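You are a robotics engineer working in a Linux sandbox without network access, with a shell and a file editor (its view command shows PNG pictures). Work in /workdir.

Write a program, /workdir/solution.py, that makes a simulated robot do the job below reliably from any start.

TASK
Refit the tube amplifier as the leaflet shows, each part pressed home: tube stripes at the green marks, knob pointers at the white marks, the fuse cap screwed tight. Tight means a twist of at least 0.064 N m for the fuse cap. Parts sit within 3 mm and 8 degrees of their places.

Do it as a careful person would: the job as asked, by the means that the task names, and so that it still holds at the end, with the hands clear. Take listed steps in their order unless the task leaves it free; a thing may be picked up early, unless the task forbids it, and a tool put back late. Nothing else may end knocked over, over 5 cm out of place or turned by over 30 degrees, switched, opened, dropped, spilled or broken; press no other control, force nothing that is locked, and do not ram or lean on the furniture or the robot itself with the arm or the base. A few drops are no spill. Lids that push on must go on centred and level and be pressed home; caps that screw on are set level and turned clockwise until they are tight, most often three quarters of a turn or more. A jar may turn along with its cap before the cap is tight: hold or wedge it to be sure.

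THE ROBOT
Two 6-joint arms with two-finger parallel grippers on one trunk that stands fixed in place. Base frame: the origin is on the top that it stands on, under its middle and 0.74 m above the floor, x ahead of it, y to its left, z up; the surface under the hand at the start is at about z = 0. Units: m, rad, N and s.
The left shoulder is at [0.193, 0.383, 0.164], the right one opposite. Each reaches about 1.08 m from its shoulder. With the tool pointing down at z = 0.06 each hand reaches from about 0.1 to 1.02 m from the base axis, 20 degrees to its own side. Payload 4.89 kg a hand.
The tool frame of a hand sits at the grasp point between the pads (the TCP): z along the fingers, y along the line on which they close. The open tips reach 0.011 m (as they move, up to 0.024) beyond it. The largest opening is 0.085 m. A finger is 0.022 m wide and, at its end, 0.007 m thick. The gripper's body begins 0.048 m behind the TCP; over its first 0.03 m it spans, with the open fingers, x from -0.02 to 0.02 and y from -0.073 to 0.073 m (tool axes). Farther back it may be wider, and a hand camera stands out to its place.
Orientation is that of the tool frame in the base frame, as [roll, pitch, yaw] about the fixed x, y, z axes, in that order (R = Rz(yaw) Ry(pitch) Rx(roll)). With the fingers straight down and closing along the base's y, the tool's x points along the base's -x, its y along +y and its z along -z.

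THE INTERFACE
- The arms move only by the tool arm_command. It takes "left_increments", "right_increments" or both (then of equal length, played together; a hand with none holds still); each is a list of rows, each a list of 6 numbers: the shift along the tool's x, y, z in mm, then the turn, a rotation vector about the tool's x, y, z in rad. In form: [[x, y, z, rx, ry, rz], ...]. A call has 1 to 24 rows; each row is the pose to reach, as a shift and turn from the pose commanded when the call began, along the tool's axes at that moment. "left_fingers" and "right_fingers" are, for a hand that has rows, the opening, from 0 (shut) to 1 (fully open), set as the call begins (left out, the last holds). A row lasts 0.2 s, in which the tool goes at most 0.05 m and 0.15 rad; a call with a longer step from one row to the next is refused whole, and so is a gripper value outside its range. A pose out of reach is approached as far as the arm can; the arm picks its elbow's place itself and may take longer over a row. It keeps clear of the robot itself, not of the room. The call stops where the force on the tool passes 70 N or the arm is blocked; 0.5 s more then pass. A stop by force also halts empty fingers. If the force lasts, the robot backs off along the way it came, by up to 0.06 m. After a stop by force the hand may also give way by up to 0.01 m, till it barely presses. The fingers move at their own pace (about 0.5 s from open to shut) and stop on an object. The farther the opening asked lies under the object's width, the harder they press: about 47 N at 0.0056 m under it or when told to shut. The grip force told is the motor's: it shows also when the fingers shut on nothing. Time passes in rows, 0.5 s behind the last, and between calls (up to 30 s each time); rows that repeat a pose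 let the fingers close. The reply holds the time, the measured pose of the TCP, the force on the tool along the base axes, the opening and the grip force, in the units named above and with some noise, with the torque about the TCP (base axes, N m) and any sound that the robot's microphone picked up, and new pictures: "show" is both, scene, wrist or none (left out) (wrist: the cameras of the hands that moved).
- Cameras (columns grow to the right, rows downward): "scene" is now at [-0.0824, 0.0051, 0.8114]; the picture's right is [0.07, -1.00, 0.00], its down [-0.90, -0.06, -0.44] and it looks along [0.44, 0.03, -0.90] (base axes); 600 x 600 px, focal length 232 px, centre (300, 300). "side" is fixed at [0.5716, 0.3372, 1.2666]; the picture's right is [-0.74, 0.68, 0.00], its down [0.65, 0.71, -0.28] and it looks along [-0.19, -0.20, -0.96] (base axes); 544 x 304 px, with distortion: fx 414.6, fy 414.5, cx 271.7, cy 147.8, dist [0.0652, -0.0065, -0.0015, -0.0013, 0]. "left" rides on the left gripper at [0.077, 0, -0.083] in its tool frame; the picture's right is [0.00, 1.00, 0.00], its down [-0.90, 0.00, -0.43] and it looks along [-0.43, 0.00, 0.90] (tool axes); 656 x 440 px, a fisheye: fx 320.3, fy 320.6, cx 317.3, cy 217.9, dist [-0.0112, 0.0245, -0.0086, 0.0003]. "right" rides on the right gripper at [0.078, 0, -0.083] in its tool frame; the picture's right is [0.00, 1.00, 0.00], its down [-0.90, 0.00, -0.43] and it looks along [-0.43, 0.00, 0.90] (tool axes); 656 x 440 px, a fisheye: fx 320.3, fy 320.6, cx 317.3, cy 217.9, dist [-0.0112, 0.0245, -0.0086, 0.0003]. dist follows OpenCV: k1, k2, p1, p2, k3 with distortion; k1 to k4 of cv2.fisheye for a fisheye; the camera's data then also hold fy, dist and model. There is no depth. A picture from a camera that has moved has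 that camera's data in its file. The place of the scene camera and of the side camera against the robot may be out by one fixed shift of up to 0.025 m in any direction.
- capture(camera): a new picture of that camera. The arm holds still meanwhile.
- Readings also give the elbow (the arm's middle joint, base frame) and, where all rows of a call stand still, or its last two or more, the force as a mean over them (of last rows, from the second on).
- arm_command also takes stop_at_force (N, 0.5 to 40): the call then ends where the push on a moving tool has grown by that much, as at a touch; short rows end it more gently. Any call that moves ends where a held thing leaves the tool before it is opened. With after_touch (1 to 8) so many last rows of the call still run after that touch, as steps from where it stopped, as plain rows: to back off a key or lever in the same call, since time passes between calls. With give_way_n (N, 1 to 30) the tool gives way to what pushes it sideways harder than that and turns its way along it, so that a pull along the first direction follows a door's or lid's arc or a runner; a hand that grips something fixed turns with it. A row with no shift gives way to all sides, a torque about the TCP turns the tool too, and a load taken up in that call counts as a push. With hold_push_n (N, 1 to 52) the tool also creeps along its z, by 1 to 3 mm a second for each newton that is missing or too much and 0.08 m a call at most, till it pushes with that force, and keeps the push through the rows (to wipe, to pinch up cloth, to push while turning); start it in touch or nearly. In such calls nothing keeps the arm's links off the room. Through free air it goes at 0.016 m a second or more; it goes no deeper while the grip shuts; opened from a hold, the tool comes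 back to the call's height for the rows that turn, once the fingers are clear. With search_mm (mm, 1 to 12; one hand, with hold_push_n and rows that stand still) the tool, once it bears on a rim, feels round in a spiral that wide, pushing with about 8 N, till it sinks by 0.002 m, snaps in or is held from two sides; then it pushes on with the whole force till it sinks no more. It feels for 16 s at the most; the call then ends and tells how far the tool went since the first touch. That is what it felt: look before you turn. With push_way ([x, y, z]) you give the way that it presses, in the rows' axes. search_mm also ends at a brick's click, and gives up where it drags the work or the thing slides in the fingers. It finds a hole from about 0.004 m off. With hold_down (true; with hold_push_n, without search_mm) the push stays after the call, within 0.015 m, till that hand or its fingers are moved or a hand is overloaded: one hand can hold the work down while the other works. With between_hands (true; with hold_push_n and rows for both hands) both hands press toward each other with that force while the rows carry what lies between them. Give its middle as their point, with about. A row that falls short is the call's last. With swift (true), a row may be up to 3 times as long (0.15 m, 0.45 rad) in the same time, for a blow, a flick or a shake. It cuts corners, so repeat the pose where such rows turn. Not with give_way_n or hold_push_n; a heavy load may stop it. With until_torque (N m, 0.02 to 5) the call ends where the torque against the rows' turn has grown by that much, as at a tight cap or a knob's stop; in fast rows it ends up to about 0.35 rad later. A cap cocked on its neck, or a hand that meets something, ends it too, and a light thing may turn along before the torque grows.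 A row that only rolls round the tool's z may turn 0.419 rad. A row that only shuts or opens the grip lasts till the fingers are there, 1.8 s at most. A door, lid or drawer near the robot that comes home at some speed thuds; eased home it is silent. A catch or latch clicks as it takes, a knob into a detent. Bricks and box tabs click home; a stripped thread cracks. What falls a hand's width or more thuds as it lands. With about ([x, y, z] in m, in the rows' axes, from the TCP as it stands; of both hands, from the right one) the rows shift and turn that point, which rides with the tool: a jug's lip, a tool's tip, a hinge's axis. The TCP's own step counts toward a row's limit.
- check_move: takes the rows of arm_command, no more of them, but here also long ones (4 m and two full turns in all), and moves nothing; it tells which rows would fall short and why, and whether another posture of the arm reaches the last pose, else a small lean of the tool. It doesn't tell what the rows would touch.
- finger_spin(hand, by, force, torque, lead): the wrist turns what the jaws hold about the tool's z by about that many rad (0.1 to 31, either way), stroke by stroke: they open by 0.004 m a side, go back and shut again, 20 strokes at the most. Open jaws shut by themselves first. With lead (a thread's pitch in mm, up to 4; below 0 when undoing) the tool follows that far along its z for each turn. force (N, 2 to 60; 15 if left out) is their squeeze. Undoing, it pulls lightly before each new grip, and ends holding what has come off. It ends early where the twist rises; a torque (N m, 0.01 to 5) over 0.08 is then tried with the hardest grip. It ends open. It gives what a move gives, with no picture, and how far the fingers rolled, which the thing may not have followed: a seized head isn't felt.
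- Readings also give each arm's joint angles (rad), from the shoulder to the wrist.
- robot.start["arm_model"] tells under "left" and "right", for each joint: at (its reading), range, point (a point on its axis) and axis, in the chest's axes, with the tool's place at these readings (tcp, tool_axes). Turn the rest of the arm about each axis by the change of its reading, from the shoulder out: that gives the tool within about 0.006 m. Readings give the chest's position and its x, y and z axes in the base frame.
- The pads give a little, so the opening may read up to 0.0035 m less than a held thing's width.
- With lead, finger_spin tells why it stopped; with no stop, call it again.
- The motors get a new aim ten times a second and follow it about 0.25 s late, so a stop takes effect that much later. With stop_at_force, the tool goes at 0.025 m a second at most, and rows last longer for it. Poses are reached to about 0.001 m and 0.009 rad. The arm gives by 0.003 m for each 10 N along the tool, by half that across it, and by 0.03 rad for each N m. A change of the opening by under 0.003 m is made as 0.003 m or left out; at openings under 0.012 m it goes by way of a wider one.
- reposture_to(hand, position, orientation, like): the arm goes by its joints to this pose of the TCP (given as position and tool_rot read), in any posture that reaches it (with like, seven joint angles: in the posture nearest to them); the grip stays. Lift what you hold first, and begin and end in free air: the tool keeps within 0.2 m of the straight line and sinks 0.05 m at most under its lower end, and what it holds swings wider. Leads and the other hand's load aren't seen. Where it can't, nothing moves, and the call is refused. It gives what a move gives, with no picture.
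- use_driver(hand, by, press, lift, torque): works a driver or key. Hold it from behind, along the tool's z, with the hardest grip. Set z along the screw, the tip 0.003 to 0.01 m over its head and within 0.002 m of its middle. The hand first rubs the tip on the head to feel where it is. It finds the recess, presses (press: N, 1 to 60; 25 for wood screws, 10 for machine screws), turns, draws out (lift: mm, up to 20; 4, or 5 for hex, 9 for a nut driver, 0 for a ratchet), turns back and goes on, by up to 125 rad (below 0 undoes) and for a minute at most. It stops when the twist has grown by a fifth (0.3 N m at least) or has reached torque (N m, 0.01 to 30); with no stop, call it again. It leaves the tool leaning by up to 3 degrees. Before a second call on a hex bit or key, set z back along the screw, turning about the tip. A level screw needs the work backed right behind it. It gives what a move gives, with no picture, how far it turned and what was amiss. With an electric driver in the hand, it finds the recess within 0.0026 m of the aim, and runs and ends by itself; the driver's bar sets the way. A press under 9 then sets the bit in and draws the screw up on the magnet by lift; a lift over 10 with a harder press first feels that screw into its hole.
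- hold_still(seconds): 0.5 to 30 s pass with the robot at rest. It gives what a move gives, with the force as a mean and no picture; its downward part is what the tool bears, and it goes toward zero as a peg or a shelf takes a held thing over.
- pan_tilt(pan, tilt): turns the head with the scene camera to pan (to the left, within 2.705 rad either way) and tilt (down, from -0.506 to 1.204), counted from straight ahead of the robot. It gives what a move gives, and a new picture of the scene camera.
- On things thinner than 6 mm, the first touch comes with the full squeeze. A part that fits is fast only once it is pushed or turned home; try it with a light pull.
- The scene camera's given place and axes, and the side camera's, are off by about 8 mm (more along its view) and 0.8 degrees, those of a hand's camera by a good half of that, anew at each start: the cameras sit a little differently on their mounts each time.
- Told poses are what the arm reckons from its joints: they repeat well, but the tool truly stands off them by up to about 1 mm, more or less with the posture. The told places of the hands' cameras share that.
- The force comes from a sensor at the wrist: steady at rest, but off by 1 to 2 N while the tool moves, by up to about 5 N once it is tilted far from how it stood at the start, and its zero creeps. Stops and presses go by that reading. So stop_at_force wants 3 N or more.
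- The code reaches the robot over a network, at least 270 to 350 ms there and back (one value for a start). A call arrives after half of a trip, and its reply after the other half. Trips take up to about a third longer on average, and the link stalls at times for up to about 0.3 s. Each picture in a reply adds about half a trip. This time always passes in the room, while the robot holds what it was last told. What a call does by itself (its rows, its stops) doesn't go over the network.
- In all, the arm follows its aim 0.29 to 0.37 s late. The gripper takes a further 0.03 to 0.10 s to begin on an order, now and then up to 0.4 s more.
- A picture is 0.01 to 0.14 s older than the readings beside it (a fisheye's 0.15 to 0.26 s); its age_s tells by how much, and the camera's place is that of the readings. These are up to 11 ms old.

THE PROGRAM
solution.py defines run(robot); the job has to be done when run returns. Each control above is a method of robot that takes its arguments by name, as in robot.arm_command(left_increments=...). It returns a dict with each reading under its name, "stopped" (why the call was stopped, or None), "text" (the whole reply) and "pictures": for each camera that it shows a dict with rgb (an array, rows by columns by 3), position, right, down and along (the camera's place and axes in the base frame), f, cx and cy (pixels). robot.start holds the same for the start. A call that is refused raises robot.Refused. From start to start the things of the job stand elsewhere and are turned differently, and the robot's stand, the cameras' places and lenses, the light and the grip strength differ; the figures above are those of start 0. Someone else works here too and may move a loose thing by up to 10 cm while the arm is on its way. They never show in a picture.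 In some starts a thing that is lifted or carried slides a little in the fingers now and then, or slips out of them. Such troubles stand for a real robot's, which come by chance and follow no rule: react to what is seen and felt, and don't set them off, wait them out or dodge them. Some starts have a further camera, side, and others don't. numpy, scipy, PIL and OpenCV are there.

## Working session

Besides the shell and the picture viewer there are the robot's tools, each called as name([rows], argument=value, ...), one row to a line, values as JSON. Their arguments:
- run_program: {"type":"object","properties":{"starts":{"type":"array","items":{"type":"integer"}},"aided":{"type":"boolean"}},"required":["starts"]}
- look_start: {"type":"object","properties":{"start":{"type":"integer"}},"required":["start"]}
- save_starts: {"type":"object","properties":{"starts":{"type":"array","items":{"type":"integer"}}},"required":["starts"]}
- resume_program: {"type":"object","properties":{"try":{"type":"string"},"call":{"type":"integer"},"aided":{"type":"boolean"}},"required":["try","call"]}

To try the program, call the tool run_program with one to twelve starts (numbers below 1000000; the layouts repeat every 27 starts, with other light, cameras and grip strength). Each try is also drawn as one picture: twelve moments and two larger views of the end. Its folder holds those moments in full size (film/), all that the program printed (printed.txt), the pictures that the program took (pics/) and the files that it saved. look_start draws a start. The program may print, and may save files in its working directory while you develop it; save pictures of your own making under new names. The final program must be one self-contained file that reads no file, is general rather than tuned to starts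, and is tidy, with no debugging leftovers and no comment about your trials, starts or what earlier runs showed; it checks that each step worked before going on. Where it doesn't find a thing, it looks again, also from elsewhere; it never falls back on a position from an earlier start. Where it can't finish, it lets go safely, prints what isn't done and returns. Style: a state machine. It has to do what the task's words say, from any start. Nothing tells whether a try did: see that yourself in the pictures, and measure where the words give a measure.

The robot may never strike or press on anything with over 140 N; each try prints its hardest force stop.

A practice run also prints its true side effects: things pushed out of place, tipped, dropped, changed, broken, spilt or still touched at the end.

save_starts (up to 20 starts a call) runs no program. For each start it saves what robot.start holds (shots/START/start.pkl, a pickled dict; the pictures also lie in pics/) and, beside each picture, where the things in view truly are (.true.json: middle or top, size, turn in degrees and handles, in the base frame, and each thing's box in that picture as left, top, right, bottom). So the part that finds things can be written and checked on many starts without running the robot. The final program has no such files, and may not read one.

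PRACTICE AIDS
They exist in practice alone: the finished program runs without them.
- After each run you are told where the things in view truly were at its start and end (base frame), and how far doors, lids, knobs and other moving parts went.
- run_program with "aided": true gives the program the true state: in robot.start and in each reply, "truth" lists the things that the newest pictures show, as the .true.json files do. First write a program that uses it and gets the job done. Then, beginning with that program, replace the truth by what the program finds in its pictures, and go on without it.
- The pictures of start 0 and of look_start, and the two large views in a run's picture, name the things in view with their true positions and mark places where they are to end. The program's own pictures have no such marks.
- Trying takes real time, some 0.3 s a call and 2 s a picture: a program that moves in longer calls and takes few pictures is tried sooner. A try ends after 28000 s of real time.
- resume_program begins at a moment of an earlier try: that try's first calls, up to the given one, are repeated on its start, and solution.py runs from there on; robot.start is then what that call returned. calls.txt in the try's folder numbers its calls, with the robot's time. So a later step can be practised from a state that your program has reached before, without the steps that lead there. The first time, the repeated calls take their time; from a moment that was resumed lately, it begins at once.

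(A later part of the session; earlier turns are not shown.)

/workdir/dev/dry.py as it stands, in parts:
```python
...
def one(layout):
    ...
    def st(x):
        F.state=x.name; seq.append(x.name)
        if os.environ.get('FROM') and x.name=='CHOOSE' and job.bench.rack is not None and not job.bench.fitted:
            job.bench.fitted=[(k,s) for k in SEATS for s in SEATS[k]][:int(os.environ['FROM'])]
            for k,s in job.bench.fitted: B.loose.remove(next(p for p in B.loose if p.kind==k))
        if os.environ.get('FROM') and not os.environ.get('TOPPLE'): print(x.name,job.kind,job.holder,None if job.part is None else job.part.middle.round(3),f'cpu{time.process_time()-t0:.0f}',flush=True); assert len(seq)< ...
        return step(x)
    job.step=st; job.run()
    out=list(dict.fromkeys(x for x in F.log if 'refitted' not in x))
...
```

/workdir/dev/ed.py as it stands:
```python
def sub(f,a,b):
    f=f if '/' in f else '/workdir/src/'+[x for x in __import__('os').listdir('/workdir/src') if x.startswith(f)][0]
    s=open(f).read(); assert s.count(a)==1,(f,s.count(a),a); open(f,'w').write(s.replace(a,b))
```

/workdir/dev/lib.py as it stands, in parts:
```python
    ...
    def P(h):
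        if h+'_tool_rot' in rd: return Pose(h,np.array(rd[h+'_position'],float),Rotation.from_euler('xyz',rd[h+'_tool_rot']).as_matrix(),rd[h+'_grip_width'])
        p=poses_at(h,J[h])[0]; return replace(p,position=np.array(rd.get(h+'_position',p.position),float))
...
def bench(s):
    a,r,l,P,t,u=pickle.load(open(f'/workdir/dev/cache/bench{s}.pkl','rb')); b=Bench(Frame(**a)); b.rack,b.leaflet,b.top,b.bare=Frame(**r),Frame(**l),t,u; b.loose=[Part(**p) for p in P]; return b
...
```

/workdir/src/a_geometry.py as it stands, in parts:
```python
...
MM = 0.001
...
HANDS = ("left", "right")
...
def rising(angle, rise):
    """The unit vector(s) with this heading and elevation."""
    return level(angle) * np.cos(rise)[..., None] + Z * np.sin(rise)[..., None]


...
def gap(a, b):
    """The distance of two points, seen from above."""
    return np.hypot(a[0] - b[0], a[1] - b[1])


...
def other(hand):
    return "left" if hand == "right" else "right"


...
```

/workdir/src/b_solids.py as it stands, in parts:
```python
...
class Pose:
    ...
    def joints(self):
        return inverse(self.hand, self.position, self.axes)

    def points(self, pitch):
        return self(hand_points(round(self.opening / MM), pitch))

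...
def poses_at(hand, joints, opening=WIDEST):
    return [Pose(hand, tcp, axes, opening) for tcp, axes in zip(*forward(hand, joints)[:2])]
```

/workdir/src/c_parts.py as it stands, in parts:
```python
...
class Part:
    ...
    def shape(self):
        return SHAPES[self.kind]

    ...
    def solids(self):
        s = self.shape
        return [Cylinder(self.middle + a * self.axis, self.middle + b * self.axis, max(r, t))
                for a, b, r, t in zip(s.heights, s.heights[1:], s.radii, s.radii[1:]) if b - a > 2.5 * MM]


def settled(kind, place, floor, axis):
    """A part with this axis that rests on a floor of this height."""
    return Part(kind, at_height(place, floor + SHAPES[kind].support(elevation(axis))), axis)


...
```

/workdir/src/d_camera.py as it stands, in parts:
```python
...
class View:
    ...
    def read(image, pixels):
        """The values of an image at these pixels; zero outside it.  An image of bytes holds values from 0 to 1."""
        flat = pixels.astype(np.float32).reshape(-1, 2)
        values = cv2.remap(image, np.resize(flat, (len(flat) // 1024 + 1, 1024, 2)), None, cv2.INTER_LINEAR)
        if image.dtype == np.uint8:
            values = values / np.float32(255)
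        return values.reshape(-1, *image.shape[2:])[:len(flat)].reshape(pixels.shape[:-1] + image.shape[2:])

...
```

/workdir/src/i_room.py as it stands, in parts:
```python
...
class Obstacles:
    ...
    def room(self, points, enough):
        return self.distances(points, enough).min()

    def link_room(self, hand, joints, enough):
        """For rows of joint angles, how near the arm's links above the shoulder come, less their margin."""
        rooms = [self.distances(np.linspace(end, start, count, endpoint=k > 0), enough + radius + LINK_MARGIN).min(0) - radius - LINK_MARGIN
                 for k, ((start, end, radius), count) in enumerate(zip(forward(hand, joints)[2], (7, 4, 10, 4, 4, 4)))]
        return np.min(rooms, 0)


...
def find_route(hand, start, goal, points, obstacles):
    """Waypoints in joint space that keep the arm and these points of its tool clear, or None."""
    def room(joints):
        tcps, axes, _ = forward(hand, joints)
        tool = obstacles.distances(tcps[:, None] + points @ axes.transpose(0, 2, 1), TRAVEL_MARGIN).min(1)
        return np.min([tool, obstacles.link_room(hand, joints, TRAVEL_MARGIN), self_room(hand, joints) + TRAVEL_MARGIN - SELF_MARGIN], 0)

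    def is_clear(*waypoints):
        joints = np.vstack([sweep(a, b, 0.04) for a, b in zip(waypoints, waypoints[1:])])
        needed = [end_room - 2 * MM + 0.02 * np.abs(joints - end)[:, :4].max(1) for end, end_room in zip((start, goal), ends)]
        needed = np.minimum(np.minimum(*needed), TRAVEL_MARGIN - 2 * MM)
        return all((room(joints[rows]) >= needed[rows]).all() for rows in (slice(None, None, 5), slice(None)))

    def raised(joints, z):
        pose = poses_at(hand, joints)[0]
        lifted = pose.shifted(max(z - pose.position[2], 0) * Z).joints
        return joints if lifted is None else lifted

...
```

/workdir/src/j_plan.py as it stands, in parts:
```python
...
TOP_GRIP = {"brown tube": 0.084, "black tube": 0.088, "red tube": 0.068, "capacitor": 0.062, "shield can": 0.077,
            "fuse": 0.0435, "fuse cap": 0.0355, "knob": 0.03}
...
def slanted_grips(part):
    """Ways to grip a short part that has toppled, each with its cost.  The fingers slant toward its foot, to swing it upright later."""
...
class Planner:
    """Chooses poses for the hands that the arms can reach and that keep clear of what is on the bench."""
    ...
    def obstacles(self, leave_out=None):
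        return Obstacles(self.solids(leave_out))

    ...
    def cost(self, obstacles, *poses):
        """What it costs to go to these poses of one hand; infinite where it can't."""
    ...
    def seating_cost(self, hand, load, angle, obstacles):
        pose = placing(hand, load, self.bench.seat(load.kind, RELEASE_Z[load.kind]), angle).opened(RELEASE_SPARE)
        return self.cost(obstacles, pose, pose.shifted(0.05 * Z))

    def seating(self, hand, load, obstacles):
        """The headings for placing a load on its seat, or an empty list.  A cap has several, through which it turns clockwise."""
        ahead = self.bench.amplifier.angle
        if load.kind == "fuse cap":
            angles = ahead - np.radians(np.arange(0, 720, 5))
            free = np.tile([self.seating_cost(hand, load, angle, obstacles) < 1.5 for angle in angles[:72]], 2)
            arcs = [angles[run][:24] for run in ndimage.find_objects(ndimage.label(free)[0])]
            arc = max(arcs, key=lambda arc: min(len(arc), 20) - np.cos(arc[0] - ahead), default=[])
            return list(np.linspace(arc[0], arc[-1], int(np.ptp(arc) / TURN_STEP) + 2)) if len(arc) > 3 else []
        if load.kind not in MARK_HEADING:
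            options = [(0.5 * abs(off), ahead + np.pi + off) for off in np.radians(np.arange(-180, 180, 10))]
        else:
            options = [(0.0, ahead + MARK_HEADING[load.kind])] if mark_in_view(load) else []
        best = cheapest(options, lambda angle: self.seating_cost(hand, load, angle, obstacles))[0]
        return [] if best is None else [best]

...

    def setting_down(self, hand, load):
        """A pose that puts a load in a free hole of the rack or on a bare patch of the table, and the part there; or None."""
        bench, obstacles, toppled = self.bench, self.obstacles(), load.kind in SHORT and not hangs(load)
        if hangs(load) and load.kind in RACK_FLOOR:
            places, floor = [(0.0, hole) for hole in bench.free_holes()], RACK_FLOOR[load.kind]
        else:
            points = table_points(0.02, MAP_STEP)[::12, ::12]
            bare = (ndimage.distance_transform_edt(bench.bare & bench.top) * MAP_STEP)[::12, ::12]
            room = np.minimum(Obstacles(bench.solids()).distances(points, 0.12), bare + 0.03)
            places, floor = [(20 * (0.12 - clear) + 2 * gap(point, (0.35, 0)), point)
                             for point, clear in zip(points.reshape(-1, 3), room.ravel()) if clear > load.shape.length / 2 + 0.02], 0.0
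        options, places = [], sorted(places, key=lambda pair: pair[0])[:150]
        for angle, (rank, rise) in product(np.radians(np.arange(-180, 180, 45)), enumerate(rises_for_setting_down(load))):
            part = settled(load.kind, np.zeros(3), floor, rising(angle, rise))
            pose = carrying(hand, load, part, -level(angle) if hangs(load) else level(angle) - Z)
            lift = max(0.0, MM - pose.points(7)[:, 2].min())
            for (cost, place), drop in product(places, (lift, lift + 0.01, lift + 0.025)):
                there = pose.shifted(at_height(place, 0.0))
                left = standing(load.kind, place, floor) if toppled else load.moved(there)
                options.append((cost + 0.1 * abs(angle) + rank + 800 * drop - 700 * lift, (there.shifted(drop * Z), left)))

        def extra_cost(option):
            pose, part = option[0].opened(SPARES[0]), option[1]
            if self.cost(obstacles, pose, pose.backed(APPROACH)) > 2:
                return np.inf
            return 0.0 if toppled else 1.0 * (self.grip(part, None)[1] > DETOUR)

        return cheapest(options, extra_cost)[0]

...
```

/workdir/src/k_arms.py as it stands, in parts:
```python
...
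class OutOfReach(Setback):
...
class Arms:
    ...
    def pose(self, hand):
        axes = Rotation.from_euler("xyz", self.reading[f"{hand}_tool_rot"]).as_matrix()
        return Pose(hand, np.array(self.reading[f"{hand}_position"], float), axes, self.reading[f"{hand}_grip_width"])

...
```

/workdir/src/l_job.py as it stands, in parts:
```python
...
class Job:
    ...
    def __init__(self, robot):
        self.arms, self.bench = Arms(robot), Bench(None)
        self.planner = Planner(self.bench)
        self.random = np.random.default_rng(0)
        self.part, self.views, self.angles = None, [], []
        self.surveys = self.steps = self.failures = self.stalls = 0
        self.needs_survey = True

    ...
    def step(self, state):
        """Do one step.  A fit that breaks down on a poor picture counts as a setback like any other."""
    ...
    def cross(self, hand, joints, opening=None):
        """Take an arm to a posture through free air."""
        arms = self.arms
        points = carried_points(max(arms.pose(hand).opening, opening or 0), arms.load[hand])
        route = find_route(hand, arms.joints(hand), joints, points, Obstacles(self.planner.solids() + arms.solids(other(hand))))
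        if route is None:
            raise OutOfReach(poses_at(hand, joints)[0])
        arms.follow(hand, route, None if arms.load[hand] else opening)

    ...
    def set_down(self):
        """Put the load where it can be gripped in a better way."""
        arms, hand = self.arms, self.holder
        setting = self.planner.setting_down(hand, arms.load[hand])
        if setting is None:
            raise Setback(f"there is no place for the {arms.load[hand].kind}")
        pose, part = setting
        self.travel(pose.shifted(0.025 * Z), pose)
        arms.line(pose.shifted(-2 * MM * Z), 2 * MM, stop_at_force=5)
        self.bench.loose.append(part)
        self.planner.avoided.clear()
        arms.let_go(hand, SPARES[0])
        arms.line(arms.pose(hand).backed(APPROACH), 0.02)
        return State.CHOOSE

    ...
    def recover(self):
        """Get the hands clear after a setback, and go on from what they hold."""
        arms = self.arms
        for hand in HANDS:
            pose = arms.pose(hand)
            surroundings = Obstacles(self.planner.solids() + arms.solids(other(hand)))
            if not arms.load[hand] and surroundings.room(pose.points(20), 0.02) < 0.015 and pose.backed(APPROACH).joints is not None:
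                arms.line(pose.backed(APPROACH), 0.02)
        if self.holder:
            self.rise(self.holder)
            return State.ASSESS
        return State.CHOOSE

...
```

```bash
cd /workdir/dev && export OMP_NUM_THREADS=1 OPENBLAS_NUM_THREADS=1 && sed -n 78,135p ../src/b_solids.py && cat > t63.py <<'E'
from lib import *
B=bench(0); P=Planner(B); p=[q for q in B.loose if q.kind=='fuse cap'][0]
for ang in (0,1.57,3.14):
    q=settled(p.kind,p.middle,0.0,rising(ang,0.0)); O=P.obstacles(p)
    for c,g in slanted_grips(q)[::3]:
        print(ang,round(c,1),g.hand,g.axes[:,2].round(2),g.axes[:,0].round(2),g.position.round(3),g.joints is not None,f'low{g.points(7)[:,2].min()*1000:.0f} room{O.room(g.points(7),0.02)*1000:.0f}', None if g.joints is None else (O.link_room(g.hand,g.joints[None],0.02)*1000).round(), P.cost(O,g))
E
python t63.py
```

```text
def hand_blocks(width):
    """The gripper as flat blocks in tool axes: for each the corners (y, z) of its side and its range of x, in mm."""
    inner, tip = width / 2 / MM, finger_reach(width) / MM
    finger = [([(inner, tip), (inner + 7, tip), (inner + 7, tip - 5), (inner, tip - 5)], (-11, 11)),
              ([(inner, tip - 5), (inner + 13, tip - 6), (inner + 16, tip - 36), (inner, tip - 38)], (-11, 11)),
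              ([(inner + 4, tip - 38), (inner + 24, tip - 37), (inner + 31, tip - 46), (inner + 4, tip - 52)], (-19, 19)),
              ([(inner + 4, tip - 52), (inner + 31, tip - 46), (71, -72), (20, -62)], (-19, 19)),
              ([(20, -62), (71, -72), (71, -92), (20, -92)], (-20, 20))]
    mirrored = [([(-y, z) for y, z in corners], span) for corners, span in finger]
    body = [([(-25, -48), (25, -48), (25, -80), (-25, -80)], (-20, 20)),
            ([(-39, -80), (39, -80), (39, -130), (-39, -130)], (-30, 39)),
            ([(-18, -81), (18, -81), (18, -125), (-18, -125)], (-57, -30)),
            ([(-24, -80), (24, -80), (24, -125), (-24, -125)], (39, 102))]
    return finger + mirrored + body


def block_points(corners, span, pitch):
    """Points on the faces of a block, about a pitch apart."""
    a, b, c, d = np.array(corners, float)
    count = lambda *lengths: int(np.ceil(max(lengths) / pitch)) + 1
    u = np.linspace(0, 1, count(np.linalg.norm(b - a), np.linalg.norm(c - d)))[:, None, None]
    v = np.linspace(0, 1, count(np.linalg.norm(d - a), np.linalg.norm(c - b)))[None, :, None]
    side = (a + u * (b - a)) * (1 - v) + (d + u * (c - d)) * v
    rim = np.vstack([side[0], side[-1], side[1:-1, 0], side[1:-1, -1]])
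    return np.array([(x, y, z) for x in np.linspace(*span, count(span[1] - span[0]))
                     for y, z in (side.reshape(-1, 2) if x in span else rim)]) * MM


@lru_cache(maxsize=None)
def hand_points(width_mm, pitch):
    return np.vstack([block_points(corners, span, pitch) for corners, span in hand_blocks(width_mm * MM)])


@dataclass(frozen=True, eq=False)
class Pose:
    """A hand's TCP, its tool axes and the opening of its fingers."""
    hand: str
    position: np.ndarray
    axes: np.ndarray
    opening: float = WIDEST

    def __call__(self, local):
        return self.position + local @ self.axes.T

    def shifted(self, offset):
        return replace(self, position=self.position + offset)

    def backed(self, distance):
        return self.shifted(-distance * self.axes[:, 2])

    def rolled(self, angle):
        return replace(self, axes=self.axes @ turn(Z, angle))

    def opened(self, spare):
        return replace(self, opening=min(self.opening + spare, WIDEST))

0 0.0 left [-0.71  0.   -0.71] [-0.71  0.    0.71] [ 0.375 -0.298  0.012] True low-12 room-9 [14.] inf
0 0.0 right [-0.71  0.   -0.71] [-0.71  0.    0.71] [ 0.375 -0.298  0.012] True low-12 room-9 [14.] inf
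0 0.6 left [-0.59  0.   -0.81] [-0.81  0.    0.59] [ 0.373 -0.298  0.016] True low-9 room-6 [20.] inf
0 0.6 right [-0.59  0.   -0.81] [-0.81  0.    0.59] [ 0.373 -0.298  0.016] True low-9 room-6 [20.] inf
0 1.2 left [-0.45  0.   -0.89] [-0.89  0.    0.45] [ 0.371 -0.298  0.019] True low-6 room-3 [20.] inf
0 1.2 right [-0.45  0.   -0.89] [-0.89  0.    0.45] [ 0.371 -0.298  0.019] True low-6 room-3 [20.] inf
0 0.0 left [-0.71  0.   -0.71] [ 0.71 -0.   -0.71] [ 0.375 -0.298  0.012] True low-12 room-16 [14.] inf
0 0.0 right [-0.71  0.   -0.71] [ 0.71 -0.   -0.71] [ 0.375 -0.298  0.012] False low-12 room-16 None inf
0 0.6 left [-0.59  0.   -0.81] [ 0.81 -0.   -0.59] [ 0.373 -0.298  0.016] True low-9 room-14 [20.] inf
0 0.6 right [-0.59  0.   -0.81] [ 0.81 -0.   -0.59] [ 0.373 -0.298  0.016] False low-9 room-14 None inf
0 1.2 left [-0.45  0.   -0.89] [ 0.89 -0.   -0.45] [ 0.371 -0.298  0.019] True low-6 room-3 [20.] inf
0 1.2 right [-0.45  0.   -0.89] [ 0.89 -0.   -0.45] [ 0.371 -0.298  0.019] False low-6 room-3 None inf
1.57 0.0 left [-0.   -0.71 -0.71] [-0.   -0.71  0.71] [ 0.351 -0.274  0.012] True low-12 room-9 [-11.] inf
1.57 0.0 right [-0.   -0.71 -0.71] [-0.   -0.71  0.71] [ 0.351 -0.274  0.012] True low-12 room-9 [16.] inf
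1.57 0.6 left [-0.   -0.59 -0.81] [-0.   -0.81  0.59] [ 0.351 -0.276  0.016] True low-9 room-6 [17.] inf
1.57 0.6 right [-0.   -0.59 -0.81] [-0.   -0.81  0.59] [ 0.351 -0.276  0.016] True low-9 room-6 [20.] inf
1.57 1.2 left [-0.   -0.45 -0.89] [-0.   -0.89  0.45] [ 0.351 -0.278  0.019] True low-6 room-3 [20.] inf
1.57 1.2 right [-0.   -0.45 -0.89] [-0.   -0.89  0.45] [ 0.351 -0.278  0.019] True low-6 room-3 [20.] inf
1.57 0.0 left [-0.   -0.71 -0.71] [ 0.    0.71 -0.71] [ 0.351 -0.274  0.012] True low-12 room-9 [-11.] inf
1.57 0.0 right [-0.   -0.71 -0.71] [ 0.    0.71 -0.71] [ 0.351 -0.274  0.012] True low-12 room-9 [16.] inf
1.57 0.6 left [-0.   -0.59 -0.81] [ 0.    0.81 -0.59] [ 0.351 -0.276  0.016] True low-9 room-6 [17.] inf
1.57 0.6 right [-0.   -0.59 -0.81] [ 0.    0.81 -0.59] [ 0.351 -0.276  0.016] True low-9 room-6 [20.] inf
1.57 1.2 left [-0.   -0.45 -0.89] [ 0.    0.89 -0.45] [ 0.351 -0.278  0.019] True low-6 room-3 [20.] inf
1.57 1.2 right [-0.   -0.45 -0.89] [ 0.    0.89 -0.45] [ 0.351 -0.278  0.019] True low-6 room-3 [20.] inf
3.14 0.0 left [ 0.71 -0.   -0.71] [ 0.71 -0.    0.71] [ 0.326 -0.298  0.012] True low-12 room-9 [-20.] inf
3.14 0.0 right [ 0.71 -0.   -0.71] [ 0.71 -0.    0.71] [ 0.326 -0.298  0.012] False low-12 room-9 None inf
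3.14 0.6 left [ 0.59 -0.   -0.81] [ 0.81 -0.    0.59] [ 0.328 -0.298  0.016] True low-9 room-6 [-4.] inf
3.14 0.6 right [ 0.59 -0.   -0.81] [ 0.81 -0.    0.59] [ 0.328 -0.298  0.016] False low-9 room-6 None inf
3.14 1.2 left [ 0.45 -0.   -0.89] [ 0.89 -0.    0.45] [ 0.33  -0.298  0.019] True low-6 room-3 [11.] inf
3.14 1.2 right [ 0.45 -0.   -0.89] [ 0.89 -0.    0.45] [ 0.33  -0.298  0.019] False low-6 room-3 None inf
3.14 0.0 left [ 0.71 -0.   -0.71] [-0.71  0.   -0.71] [ 0.326 -0.298  0.012] True low-12 room-9 [-20.] inf
3.14 0.0 right [ 0.71 -0.   -0.71] [-0.71  0.   -0.71] [ 0.326 -0.298  0.012] False low-12 room-9 None inf
3.14 0.6 left [ 0.59 -0.   -0.81] [-0.81  0.   -0.59] [ 0.328 -0.298  0.016] True low-9 room-6 [-4.] inf
3.14 0.6 right [ 0.59 -0.   -0.81] [-0.81  0.   -0.59] [ 0.328 -0.298  0.016] False low-9 room-6 None inf
3.14 1.2 left [ 0.45 -0.   -0.89] [-0.89  0.   -0.45] [ 0.33  -0.298  0.019] True low-6 room-3 [11.] inf
3.14 1.2 right [ 0.45 -0.   -0.89] [-0.89  0.   -0.45] [ 0.33  -0.298  0.019] False low-6 room-3 None inf
```

```bash
cd /workdir/dev && export OMP_NUM_THREADS=1 OPENBLAS_NUM_THREADS=1 && python -c "
from ed import sub
sub('j','(side * 11 * MM, 0,','(-side * 11 * MM, 0,')" && time FROM=13 TOPPLE=1 python dry.py 0 2 3 4 5 6 8 9 2>&1 | cut -c1-420
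```

```text
Still running in the background as job /tmp/bash_jobs.1000/dc8173c3eb3d (pid 2927).
```

```bash
cat /tmp/bash_jobs.1000/dc8173c3eb3d/stdout /tmp/bash_jobs.1000/dc8173c3eb3d/stderr; cat /tmp/bash_jobs.1000/dc8173c3eb3d/rc; ps aux | grep dry.py | head
```

```text
2 cpu459 t734 n320 {'PASS_OVER': 1, 'NUDGE': 1, 'SET_DOWN': 7, 'RECOVER': 51} ['[fuse cap] Setback: the right arm fell short of [0.096 0.153 0.05 ].', '[knob] Setback: the right arm fell short of [0.096 0.153 0.05 ].', '[knob] Setback: the right arm fell short of [0.097 0.152 0.05 ].', '[knob] Setback: the right arm fell short of [ 0.402 -0.635  0.4  ].', '[knob] Not fitted: knob, knob.'] 
3 cpu59 t920 n377 {'PASS_OVER': 1, 'NUDGE': 1, 'SET_DOWN': 6, 'RECOVER': 1} ['TOUCH SCREW fuse cap right 0 [ 0.304 -0.145  0.101]', 'TOUCH SCREW fuse cap right -0 [ 0.304 -0.145  0.101]', 'TOUCH SCREW fuse cap right -1 [ 0.304 -0.145  0.102]', 'TOUCH SCREW fuse cap right -0 [ 0.304 -0.145  0.102]', 'no ik SCREW [ 0.304 -0.145  0.102]', 'TOUCH RELEASE fuse cap right -1 [ 0.304 -0.145  0.102]', '[knob] Setback: the rig
4 cpu77 t965 n398 {'PASS_OVER': 1, 'NUDGE': 2, 'SET_DOWN': 7, 'RECOVER': 2} ['[fuse cap] Setback: the right arm fell short of [0.096 0.153 0.05 ].', '[knob] Setback: the right arm fell short of [0.096 0.153 0.05 ].', 'no ik SET_DOWN [0.133 0.254 0.707]', 'no ik SET_DOWN [0.125 0.284 0.708]', 'no ik SET_DOWN [0.118 0.315 0.708]', 'no ik SET_DOWN [0.117 0.32  0.708]', 'no ik SET_DOWN [0.116 0.323 0.708]'] 15
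0 cpu612 t557 n256 {'PASS_OVER': 1, 'SET_DOWN': 3, 'RECOVER': 49} ['[fuse cap] Setback: the right arm fell short of [0.096 0.153 0.05 ].', '[knob] Setback: the right arm fell short of [ 0.077 -0.163  0.089].', '[knob] Setback: the right arm fell short of [ 0.097 -0.163  0.088].', '[knob] Setback: the right arm fell short of [ 0.077 -0.16   0.089].', '[knob] Setback: the right arm fell short of [ 0.402 -0.635  0.4  ].
5 cpu111 t942 n384 {'PASS_OVER': 1, 'NUDGE': 1, 'SET_DOWN': 6, 'RECOVER': 1} ['no ik SET_DOWN [0.258 0.238 1.022]', 'no ik SET_DOWN [0.228 0.267 1.034]', 'no ik SET_DOWN [0.196 0.295 1.043]', 'no ik SET_DOWN [0.163 0.322 1.051]', 'no ik SET_DOWN [0.129 0.348 1.056]', 'no ik SET_DOWN [0.093 0.372 1.059]', 'no ik SET_DOWN [0.057 0.395 1.06 ]'] 94
6 cpu96 t270 n103 {'PASS_OVER': 1, 'SET_DOWN': 1, 'RECOVER': 48} ['[fuse cap] Setback: the right arm fell short of [ 0.402 -0.635  0.4  ].', '[fuse cap] Not fitted: fuse cap, knob, knob, knob, knob.'] 
8 cpu116 t1075 n436 {'PASS_OVER': 1, 'NUDGE': 4, 'SET_DOWN': 9, 'RECOVER': 4} ['[fuse cap] Setback: the right arm fell short of [0.096 0.153 0.05 ].', '[knob] Setback: the right arm fell short of [0.097 0.152 0.05 ].', '[knob] Setback: the right arm fell short of [0.099 0.15  0.05 ].', 'no ik SET_DOWN [0.203 0.246 0.814]', 'no ik SET_DOWN [0.181 0.279 0.83 ]', 'no ik SET_DOWN [0.156 0.311 0.844]', 'no ik SET_DOWN [0.
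9 cpu114 t887 n372 {'PASS_OVER': 1, 'SET_DOWN': 6, 'RECOVER': 1} ['no ik SET_DOWN [0.146 0.241 0.707]', 'no ik SET_DOWN [0.138 0.269 0.709]', 'no ik SET_DOWN [0.131 0.296 0.71 ]', 'no ik SET_DOWN [0.13  0.301 0.709]', 'no ik SET_DOWN [0.129 0.304 0.709]', 'no ik SET_DOWN [0.138 0.271 0.685]', 'no ik SET_DOWN [0.144 0.241 0.657]'] 8

real	13m51.937s
user	27m24.480s
sys	0m0.547s
0
agent     2959  0.0  0.0   4320  2672 ?        S    09:15   0:00 grep dry.py
```

```bash
cd /workdir && sed -n 100,160p src/a_geometry.py && cat src/i_room.py && sed -n 135,170p src/b_solids.py
```

```text
# ---------------------------------------------------------------- the arms

SHOULDER = np.array([0.06, -0.42, 0.164])
UPPER_ARM, FOREARM, WRIST_SIDE, WRIST_LINK, WRIST_TO_TCP = 0.425, 0.392, 0.134, 0.1, 0.242
JOINT_RANGE = np.array([[-2.9, 2.9], [-1.6, 1.9], [0.25, 2.72], [-1.1, 4.7], [0.35, 2.79], [-3.02, 3.02]])
MIRROR = {"right": np.array([1.0, 1.0, 1.0]), "left": np.array([1.0, -1.0, 1.0])}


def other(hand):
    return "left" if hand == "right" else "right"


def forward(hand, joints):
    """For rows of joint angles: the TCPs, the tool axes and the links as (start, end, radius)."""
    q = np.atleast_2d(joints).T[:, :, None]
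    out, side = level(q[0, :, 0]), level(q[0, :, 0] + np.pi / 2)
    elbow = SHOULDER + UPPER_ARM * (np.sin(q[1]) * out + np.cos(q[1]) * Z)
    wrist = elbow + FOREARM * (np.sin(q[1] + q[2]) * out + np.cos(q[1] + q[2]) * Z)
    pitch = q[1] + q[2] - q[3]
    link = np.cos(pitch) * out - np.sin(pitch) * Z
    z = np.cos(q[4]) * side - np.sin(q[4]) * (np.cos(pitch) * Z + np.sin(pitch) * out)
    x = -np.cos(q[5]) * link - np.sin(q[5]) * np.cross(z, link)
    bend = wrist + WRIST_SIDE * side
    last = bend + WRIST_LINK * link
    lump = SHOULDER + 0.138 * side
    links = [(lump, elbow + 0.138 * side, 0.058), (elbow + 0.14 * side, elbow, 0.062), (elbow, wrist, 0.046),
             (wrist, bend, 0.046), (bend - 0.015 * link, last, 0.046), (last - 0.015 * z, last + 0.125 * z, 0.044),
             (SHOULDER + 0 * side, lump, 0.068), (SHOULDER + 0 * side, SHOULDER - 0.15 * Z + 0 * side, 0.07)]
    m = MIRROR[hand]
    axes = np.stack([x, np.cross(z, x), z], -1) * np.outer(m, m)
    return (last + WRIST_TO_TCP * z) * m, axes, [(a * m, b * m, r) for a, b, r in links]


def inverse(hand, position, axes):
    """The joint angles, elbow up, that give this tool pose, or None."""
    m = MIRROR[hand]
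    x, _, z = (axes * np.outer(m, m)).T
    last = position * m - WRIST_TO_TCP * z - SHOULDER
    distance = np.hypot(last[0], last[1])
    if distance < WRIST_SIDE + 0.02:
        return None
    pan = heading(last) - np.arcsin(WRIST_SIDE / distance)
    out, side = level(pan), level(pan + np.pi / 2)
    pitch = np.arctan2(-z @ out, -z[2])
    link = np.cos(pitch) * out - np.sin(pitch) * Z
    wrist = last - WRIST_LINK * link
    cosine = ((wrist @ out) ** 2 + wrist[2] ** 2 - UPPER_ARM ** 2 - FOREARM ** 2) / (2 * UPPER_ARM * FOREARM)
    if abs(cosine) > 1:
        return None
    elbow = np.arccos(cosine)
    lift = np.arctan2(wrist @ out, wrist[2]) - np.arctan2(FOREARM * np.sin(elbow), UPPER_ARM + FOREARM * cosine)
    joints = np.array([pan, lift, elbow, lift + elbow - pitch, np.arccos(np.clip(z @ side, -1, 1)),
                       np.arctan2(-x @ np.cross(z, link), -x @ link)])
    return joints if np.all((joints >= JOINT_RANGE[:, 0]) & (joints <= JOINT_RANGE[:, 1])) else None


# ---------------------------------------------------------------- room to move

REST_POSTURES = [np.array([pan, lift, elbow, lift + elbow, np.pi / 2, 0.0])
                 for pan, lift, elbow in ((-0.9, -0.25, 1.65), (-1.7, -0.1, 1.5), (-2.8, 0.15, 1.35))]
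TRAVEL_MARGIN, LINK_MARGIN, SELF_MARGIN = 0.022, 0.008, 0.03


class Obstacles:
    def __init__(self, solids):
        self.solids = solids
        skins = [solid.skin() for solid in solids]
        self.low = np.array([skin.min(0) for skin in skins]) - 2 * MM
        self.high = np.array([skin.max(0) for skin in skins]) + 2 * MM

    def distances(self, points, enough):
        """How far each point is from the nearest solid, or enough if it is farther."""
        flat = points.reshape(-1, 3).T.copy()
        distances = np.full(flat.shape[1], float(enough))
        low, high = self.low - enough, self.high + enough
        for k in np.flatnonzero(((flat.min(1) < high) & (flat.max(1) > low)).all(1)):
            near = ((flat > low[k, :, None]) & (flat < high[k, :, None])).all(0)
            if near.any():
                distances[near] = np.minimum(distances[near], self.solids[k].distance(flat.T[near]))
        return distances.reshape(points.shape[:-1])

    def room(self, points, enough):
        return self.distances(points, enough).min()

    def link_room(self, hand, joints, enough):
        """For rows of joint angles, how near the arm's links above the shoulder come, less their margin."""
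        rooms = [self.distances(np.linspace(end, start, count, endpoint=k > 0), enough + radius + LINK_MARGIN).min(0) - radius - LINK_MARGIN
                 for k, ((start, end, radius), count) in enumerate(zip(forward(hand, joints)[2], (7, 4, 10, 4, 4, 4)))]
        return np.min(rooms, 0)


def carried_points(opening, load=None):
    """Points of the gripper and its load, in tool axes."""
    return np.vstack([hand_points(round(opening / MM), 20)] + [solid.skin(3) for solid in (load.solids() if load else [])])


def self_room(hand, joints):
    """For rows of joint angles, how near the wrist and the gripper come to the arm's own upper arm and shoulder."""
    tcps, axes, links = forward(hand, joints)
    balls = [(hand_points(round(WIDEST / MM), 45) @ axes.transpose(0, 2, 1) + tcps[:, None], 0.0)]
    balls += [(np.linspace(start, end, 4, axis=1), radius) for start, end, radius in links[3:6]]
    room = np.inf
    for (points, thickness), (start, end, radius) in product(balls, (links[0], links[6], links[7])):
        along, offsets = (end - start)[:, None], points - start[:, None]
        share = np.clip((offsets * along).sum(-1, keepdims=True) / (along ** 2).sum(-1, keepdims=True), 0, 1)
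        room = np.minimum(room, np.linalg.norm(offsets - share * along, axis=-1).min(1) - radius - thickness)
    return room


def sweep(start, end, step):
    """Rows of joint angles on the straight line between two postures."""
    return np.linspace(start, end, int(np.abs((end - start) * (1, 1, 1, 0.6, 0.6, 0.3)).max() / step) + 2)


def find_route(hand, start, goal, points, obstacles):
    """Waypoints in joint space that keep the arm and these points of its tool clear, or None."""
    def room(joints):
        tcps, axes, _ = forward(hand, joints)
        tool = obstacles.distances(tcps[:, None] + points @ axes.transpose(0, 2, 1), TRAVEL_MARGIN).min(1)
        return np.min([tool, obstacles.link_room(hand, joints, TRAVEL_MARGIN), self_room(hand, joints) + TRAVEL_MARGIN - SELF_MARGIN], 0)

    def is_clear(*waypoints):
        joints = np.vstack([sweep(a, b, 0.04) for a, b in zip(waypoints, waypoints[1:])])
        needed = [end_room - 2 * MM + 0.02 * np.abs(joints - end)[:, :4].max(1) for end, end_room in zip((start, goal), ends)]
        needed = np.minimum(np.minimum(*needed), TRAVEL_MARGIN - 2 * MM)
        return all((room(joints[rows]) >= needed[rows]).all() for rows in (slice(None, None, 5), slice(None)))

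    def raised(joints, z):
        pose = poses_at(hand, joints)[0]
        lifted = pose.shifted(max(z - pose.position[2], 0) * Z).joints
        return joints if lifted is None else lifted

    ends = room(np.array([start, goal]))
    for z in (0.0, 0.16, 0.24, 0.32, 0.4):
        first, last = raised(start, z), raised(goal, z)
        for waypoints in ([start, first, goal], [start, last, goal], [start, first, last, goal]):
            if is_clear(*waypoints):
                return waypoints
    first, last = (next(raised(end, z) for z in (0.32, 0.24, 0.16, 0.0) if not z or is_clear(end, raised(end, z))) for end in (start, goal))
    random = np.random.default_rng(0)
    for spread in np.linspace(0.1, 0.9, 200):
        via = np.clip(first + (last - first) * random.random(6) + spread * random.normal(size=6) * (1, 1, 1, 0.5, 0.5, 1), *JOINT_RANGE.T)
        if is_clear(via, via) and is_clear(first, via) and is_clear(via, last):
            return [start, first, via, last, goal]
    return None

    def is_near(self, pose, distance):
        """Whether the fingers lie within this distance of those of another pose."""
        marks = np.vstack([np.zeros(3), 0.05 * np.eye(3)])
        return np.linalg.norm(self(marks) - pose(marks), axis=1).max() < distance

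    @cached_property
    def joints(self):
        return inverse(self.hand, self.position, self.axes)

    def points(self, pitch):
        return self(hand_points(round(self.opening / MM), pitch))

    def bodies(self):
        """Points on each block of the gripper: ten of the fingers, the palm, and those behind it."""
        return [self(block_points(*block, 12)) for block in hand_blocks(self.opening)]

    def pads(self):
        """The ends of the two fingers as boxes."""
        half = np.array([11, 7, 19]) * MM
        return [Box(self(np.array([0, side * (self.opening / 2 + half[1]), finger_reach(self.opening) - half[2]])), self.axes, half) for side in (-1, 1)]

    def boxes(self):
        """The gripper as a few boxes."""
        tip, side = finger_reach(self.opening) / MM, self.opening / 2 / MM
        blocks = np.array([[(-11, -side - 16, -16), (11, side + 16, tip)], [(-19, -side - 31, -45), (19, side + 31, tip - 37)],
                           [(-20, -71, -92), (20, 71, -45)], [(-57, -39, -130), (102, 39, -80)]]) * MM
        return [Box(self((low + high) / 2), self.axes, (high - low) / 2) for low, high in blocks]


def poses_at(hand, joints, opening=WIDEST):
    return [Pose(hand, tcp, axes, opening) for tcp, axes in zip(*forward(hand, joints)[:2])]
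```

```bash
cd /workdir/dev && export OMP_NUM_THREADS=1 OPENBLAS_NUM_THREADS=1 && python - <<'E'
s=open('dry.py').read()
s=s.replace("        return step(x)\n","""        out=step(x)
        if os.environ.get('TRACE') and x.name in('PICK','SET_DOWN','RECOVER'):
            print(layout,x.name,job.kind,[(h[0],job.arms.pose(h).position.round(2),job.arms.joints(h).round(2)) for h in HANDS if job.arms.pose(h).position[2]<0.25],F.log[-1:] if x.name=='RECOVER' else '',f'cpu{time.process_time()-t0:.0f}',flush=True)
        if seq.count('RECOVER')>5: job.steps=999
        return out
""")
open('dry.py','w').write(s)
E
TRACE=1 FROM=13 TOPPLE=1 timeout 200 python dry.py 6 5 2>&1 | sed 's/array//g' | sort -s -k1,1 | cut -c1-260
```

```text
5 PICK fuse [('r', ([0.26, 0.27, 0.08]), ([ 1.1 ,  0.64,  1.4 ,  2.04,  1.57, -1.4 ]))]  cpu3
5 PICK fuse cap [('l', ([ 0.4 , -0.4 ,  0.05]), ([ 1.06,  0.95,  1.23,  2.8 ,  1.71, -2.94]))]  cpu6
5 SET_DOWN fuse cap [('l', ([0.06, 0.14, 0.05]), ([1.69, 0.07, 2.63, 2.58, 2.35, 1.74]))]  cpu7
5 PICK fuse cap [('l', ([0.11, 0.14, 0.06]), ([ 0.91, -0.32,  2.65,  2.33,  1.57,  0.91]))]  cpu9
5 PICK knob [('r', ([ 0.34, -0.2 ,  0.05]), ([-0.26, -0.03,  2.61,  2.18,  0.87,  0.99]))]  cpu22
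5 SET_DOWN knob [('r', ([ 0.06, -0.15,  0.05]), ([1.69, 0.05, 2.64, 2.58, 2.35, 1.74]))]  cpu23
5 PICK knob [('r', ([ 0.19, -0.04,  0.09]), ([ 1.23,  0.22,  2.62,  3.4 ,  2.15, -2.43]))]  cpu36
5 SET_DOWN knob [('r', ([ 0.19, -0.04,  0.09]), ([ 1.23,  0.22,  2.62,  3.4 ,  2.15, -2.43]))]  cpu37
5 RECOVER knob [('r', ([ 0.19, -0.04,  0.09]), ([ 1.23,  0.22,  2.62,  3.4 ,  2.15, -2.43]))] ['[knob] Setback: the right arm fell short of [0.096 0.153 0.05 ].'] cpu37
5 SET_DOWN knob [('r', ([0.11, 0.09, 0.05]), ([ 1.03,  0.46,  2.54,  3.71,  1.2 , -0.4 ]))]  cpu38
5 PICK knob [('r', ([ 0.11, -0.15,  0.05]), ([ 0.89, -0.33,  2.68,  2.34,  1.57,  2.75]))]  cpu57
5 PICK knob [('l', ([0.11, 0.14, 0.05]), ([ 0.91, -0.3 ,  2.66,  2.36,  1.57, -0.19]))]  cpu68
5 PICK knob [('l', ([ 0.34, -0.27,  0.05]), ([ 1.19,  0.83,  1.3 ,  2.11,  2.2 , -1.54]))]  cpu70
5 SET_DOWN knob [('l', ([0.06, 0.14, 0.05]), ([1.68, 0.07, 2.63, 2.59, 2.35, 1.73]))]  cpu71
5 PICK knob [('l', ([0.11, 0.14, 0.05]), ([ 0.91, -0.3 ,  2.66,  2.36,  1.57,  2.83]))]  cpu81
5 PICK knob [('r', ([ 0.05, -0.23,  0.16]), ([ 1.27, -0.72,  2.51,  1.69,  1.85,  1.95]))]  cpu84
5 PICK knob [('l', ([ 0.19, -0.23,  0.05]), ([ 1.34,  0.66,  1.52,  2.11,  2.04, -1.4 ]))]  cpu119
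5 SET_DOWN knob [('l', ([0.06, 0.14, 0.05]), ([1.69, 0.07, 2.63, 2.58, 2.35, 1.74]))]  cpu120
5 PICK knob [('l', ([0.11, 0.14, 0.05]), ([ 0.91, -0.3 ,  2.66,  2.36,  1.57, -0.25]))]  cpu131
5 cpu132 t942 n384 {'PASS_OVER': 1, 'NUDGE': 1, 'SET_DOWN': 6, 'RECOVER': 1} ['no ik SET_DOWN [0.258 0.238 1.022]', 'no ik SET_DOWN [0.228 0.267 1.034]', 'no ik SET_DOWN [0.196 0.295 1.043]', 'no ik SET_DOWN [0.163 0.322 1.051]', 'no ik SET_DOWN [0.129 0.348 1
6 PICK fuse [('l', ([0.3 , 0.29, 0.08]), ([-0.03, -0.46,  2.62,  2.16,  1.57, -2.84]))]  cpu3
6 PICK fuse cap [('r', ([ 0.25, -0.18,  0.07]), ([ 0.82, -0.1 ,  2.53,  2.39,  2.04, -1.47]))]  cpu5
6 SET_DOWN fuse cap [('r', ([0.08, 0.17, 0.05]), ([1.53, 0.74, 1.36, 1.5 , 2.12, 2.49]))]  cpu6
6 RECOVER fuse cap [('r', ([0.08, 0.17, 0.05]), ([1.53, 0.74, 1.36, 1.5 , 2.12, 2.49]))] ['[fuse cap] Setback: the right arm fell short of [ 0.402 -0.635  0.4  ].'] cpu8
6 RECOVER fuse cap [('r', ([0.08, 0.17, 0.05]), ([1.53, 0.74, 1.36, 1.5 , 2.12, 2.49]))] ['[fuse cap] Setback: the right arm fell short of [ 0.402 -0.635  0.4  ].'] cpu10
6 RECOVER fuse cap [('r', ([0.08, 0.17, 0.05]), ([1.53, 0.74, 1.36, 1.5 , 2.12, 2.49]))] ['[fuse cap] Setback: the right arm fell short of [ 0.402 -0.635  0.4  ].'] cpu13
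6 RECOVER fuse cap [('r', ([0.08, 0.17, 0.05]), ([1.53, 0.74, 1.36, 1.5 , 2.12, 2.49]))] ['[fuse cap] Setback: the right arm fell short of [ 0.402 -0.635  0.4  ].'] cpu14
6 RECOVER fuse cap [('r', ([0.08, 0.17, 0.05]), ([1.53, 0.74, 1.36, 1.5 , 2.12, 2.49]))] ['[fuse cap] Setback: the right arm fell short of [ 0.402 -0.635  0.4  ].'] cpu17
6 RECOVER fuse cap [('r', ([0.08, 0.17, 0.05]), ([1.53, 0.74, 1.36, 1.5 , 2.12, 2.49]))] ['[fuse cap] Setback: the right arm fell short of [ 0.402 -0.635  0.4  ].'] cpu19
6 cpu20 t270 n103 {'PASS_OVER': 1, 'SET_DOWN': 1, 'RECOVER': 6} ['[fuse cap] Setback: the right arm fell short of [ 0.402 -0.635  0.4  ].', '[fuse cap] Not fitted: fuse cap, knob, knob, knob, knob.'] 
```

```bash
cd /workdir/dev && export OMP_NUM_THREADS=1 OPENBLAS_NUM_THREADS=1 && cat > e9.py <<'E'
from ed import sub
sub('i','''def find_route(hand, start, goal, points, obstacles):
    """Waypoints in joint space that keep the arm and these points of its tool clear, or None."""''','''def find_route(hand, start, goal, points, obstacles, trail, random):
    """Waypoints in joint space that keep the arm and these points of its tool clear, or None.

    It tries straight and raised ways, then the trail that leads back along the way it came, then random detours."""''')
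sub('i','''    first, last = (next(raised(end, z) for z in (0.32, 0.24, 0.16, 0.0) if not z or is_clear(end, raised(end, z))) for end in (start, goal))
    random = np.random.default_rng(0)
    for spread''','''    first, last = (next(raised(end, z) for z in (0.32, 0.24, 0.16, 0.0) if not z or is_clear(end, raised(end, z))) for end in (start, goal))
    for count in range(len(trail)):
        if is_clear(start, *trail[:count + 1], last, goal):
            return [start, *trail[:count + 1], last, goal]
    for spread''')
sub('i','''        if is_clear(via, via) and is_clear(first, via) and is_clear(via, last):''','''        if is_usual(hand, via) and is_clear(via, via) and is_clear(first, via) and is_clear(via, last):''')
sub('i','''def sweep(start, end, step):''','''def is_usual(hand, joints):
    """Whether a posture keeps the tool low and is the one that the arm takes by itself for that pose."""
    pose = poses_at(hand, joints)[0]
    return pose.position[2] < 0.6 and pose.joints is not None and np.allclose(pose.joints, joints, atol=0.01)


def sweep(start, end, step):''')
sub('l','''        route = find_route(hand, arms.joints(hand), joints, points, Obstacles(self.planner.solids() + arms.solids(other(hand))))
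        if route is None:
            raise OutOfReach(poses_at(hand, joints)[0])
''','''        surroundings = Obstacles(self.planner.solids() + arms.solids(other(hand)))
        route = find_route(hand, arms.joints(hand), joints, points, surroundings, self.trails[hand], self.random)
        if route is None:
            raise OutOfReach(poses_at(hand, joints)[0])
        self.trails[hand] = route[::-1]
''')
sub('l','''        self.random = np.random.default_rng(0)
''','''        self.random, self.trails = np.random.default_rng(0), dict.fromkeys(HANDS, ())
''')
sub('j','''    def setting_down(self, hand, load):
        """A pose that puts a load in a free hole of the rack or on a bare patch of the table, and the part there; or None."""''','''    def setting_down(self, hand, load, near):
        """A pose that puts a load in a free hole of the rack or on a bare patch of the table near a point, and the part there; or None."""''')
sub('j','2 * gap(point, (0.35, 0)), point)','6 * gap(point, near) + 20 * max(0.0, 0.18 - point[0]), point)')
sub('l','self.planner.setting_down(hand, arms.load[hand])','self.planner.setting_down(hand, arms.load[hand], arms.pose(hand).position)')
sub('j','''            free = np.tile([self.seating_cost(hand, load, angle, obstacles) < 1.5 for angle in angles[:72]], 2)''','''            loads = load, replace(load, middle=(TOP_GRIP[load.kind] - load.shape.length / 2) * Z, axis=-Z)
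            free = np.tile([all(self.seating_cost(hand, held, angle, obstacles) < 1.5 for held in loads) for angle in angles[:72]], 2)''')
E
python e9.py; TRACE=1 FROM=13 TOPPLE=1 timeout 400 python dry.py 6 5 0 2 2>&1 | sed 's/array//g' | sort -s -k1,1 | grep -v "PICK" | cut -c1-260
```

```text
0 SET_DOWN fuse cap [('r', ([ 0.25, -0.27,  0.05]), ([0.66, 0.07, 2.43, 1.94, 2.16, 2.41]))]  cpu6
0 SET_DOWN knob [('r', ([ 0.23, -0.3 ,  0.05]), ([ 0.64, -0.02,  2.52,  1.96,  2.17,  2.38]))]  cpu37
0 SET_DOWN knob [('r', ([ 0.15, -0.21,  0.05]), ([ 1.25, -0.02,  2.57,  2.13,  2.25,  2.19]))]  cpu59
0 SET_DOWN knob [('r', ([ 0.36, -0.25,  0.05]), ([-0.21,  0.16,  2.27,  1.73,  1.18, -2.71]))]  cpu87
0 SET_DOWN knob [('r', ([ 0.24, -0.21,  0.05]), ([0.97, 0.07, 2.6 , 2.48, 2.34, 1.83]))]  cpu163
0 cpu179 t873 n368 {'PASS_OVER': 1, 'SET_DOWN': 5} [] 
2 SET_DOWN fuse cap [('r', ([ 0.32, -0.41,  0.05]), ([-0.99, -0.12,  2.56,  1.74,  1.18, -2.71]))]  cpu6
2 SET_DOWN knob [('r', ([ 0.32, -0.41,  0.05]), ([-0.99, -0.12,  2.56,  1.74,  1.17, -2.71]))]  cpu20
2 SET_DOWN knob [('r', ([ 0.11, -0.12,  0.05]), ([1.52, 0.13, 2.66, 2.84, 2.36, 1.5 ]))]  cpu39
2 SET_DOWN knob [('r', ([ 0.33, -0.41,  0.05]), ([-0.99, -0.12,  2.56,  1.74,  1.17,  0.43]))]  cpu53
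2 SET_DOWN knob [('l', ([ 0.35, -0.34,  0.05]), ([ 0.88,  1.24,  0.4 ,  1.07,  1.  , -2.44]))]  cpu107
2 cpu124 t942 n388 {'PASS_OVER': 1, 'NUDGE': 2, 'SET_DOWN': 5} [] 
5 SET_DOWN fuse cap [('l', ([ 0.33, -0.38,  0.05]), ([ 0.87,  0.93,  1.2 ,  2.21,  0.79, -1.45]))]  cpu7
5 SET_DOWN knob [('r', ([ 0.2 , -0.19,  0.05]), ([1.14, 0.06, 2.52, 2.25, 2.3 , 2.05]))]  cpu49
5 SET_DOWN knob [('r', ([ 0.13, -0.1 ,  0.05]), ([1.45, 0.19, 2.62, 2.93, 2.35, 1.4 ]))]  cpu66
5 SET_DOWN knob [('l', ([ 0.38, -0.29,  0.05]), ([1.18, 0.86, 1.42, 2.64, 2.28, 1.05]))]  cpu108
5 SET_DOWN knob [('l', ([ 0.16, -0.24,  0.05]), ([1.48, 0.7 , 1.64, 2.44, 2.35, 1.44]))]  cpu156
5 cpu170 t977 n391 {'PASS_OVER': 1, 'NUDGE': 1, 'SET_DOWN': 5} [] 
6 SET_DOWN fuse cap [('r', ([ 0.36, -0.25,  0.05]), ([-0.21,  0.16,  2.27,  1.73,  1.18, -2.71]))]  cpu6
6 SET_DOWN knob [('r', ([ 0.24, -0.21,  0.05]), ([0.97, 0.07, 2.59, 2.48, 2.34, 1.83]))]  cpu25
6 SET_DOWN knob [('l', ([ 0.26, -0.4 ,  0.05]), ([ 0.97,  0.92,  1.24,  2.34,  0.8 , -1.32]))]  cpu54
6 SET_DOWN knob [('l', ([ 0.24, -0.43,  0.07]), ([ 1.11,  0.94,  0.98,  2.03,  1.24, -1.22]))]  cpu63
6 SET_DOWN knob [('r', ([ 0.52, -0.36,  0.05]), ([-0.28,  0.46,  2.68,  3.9 ,  1.37, -0.2 ]))]  cpu74
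6 SET_DOWN knob [('l', ([ 0.28, -0.22,  0.05]), ([1.29, 0.7 , 1.72, 2.7 , 2.32, 1.18]))]  cpu97
6 cpu109 t1053 n424 {'PASS_OVER': 1, 'NUDGE': 3, 'SET_DOWN': 6} [] 
```

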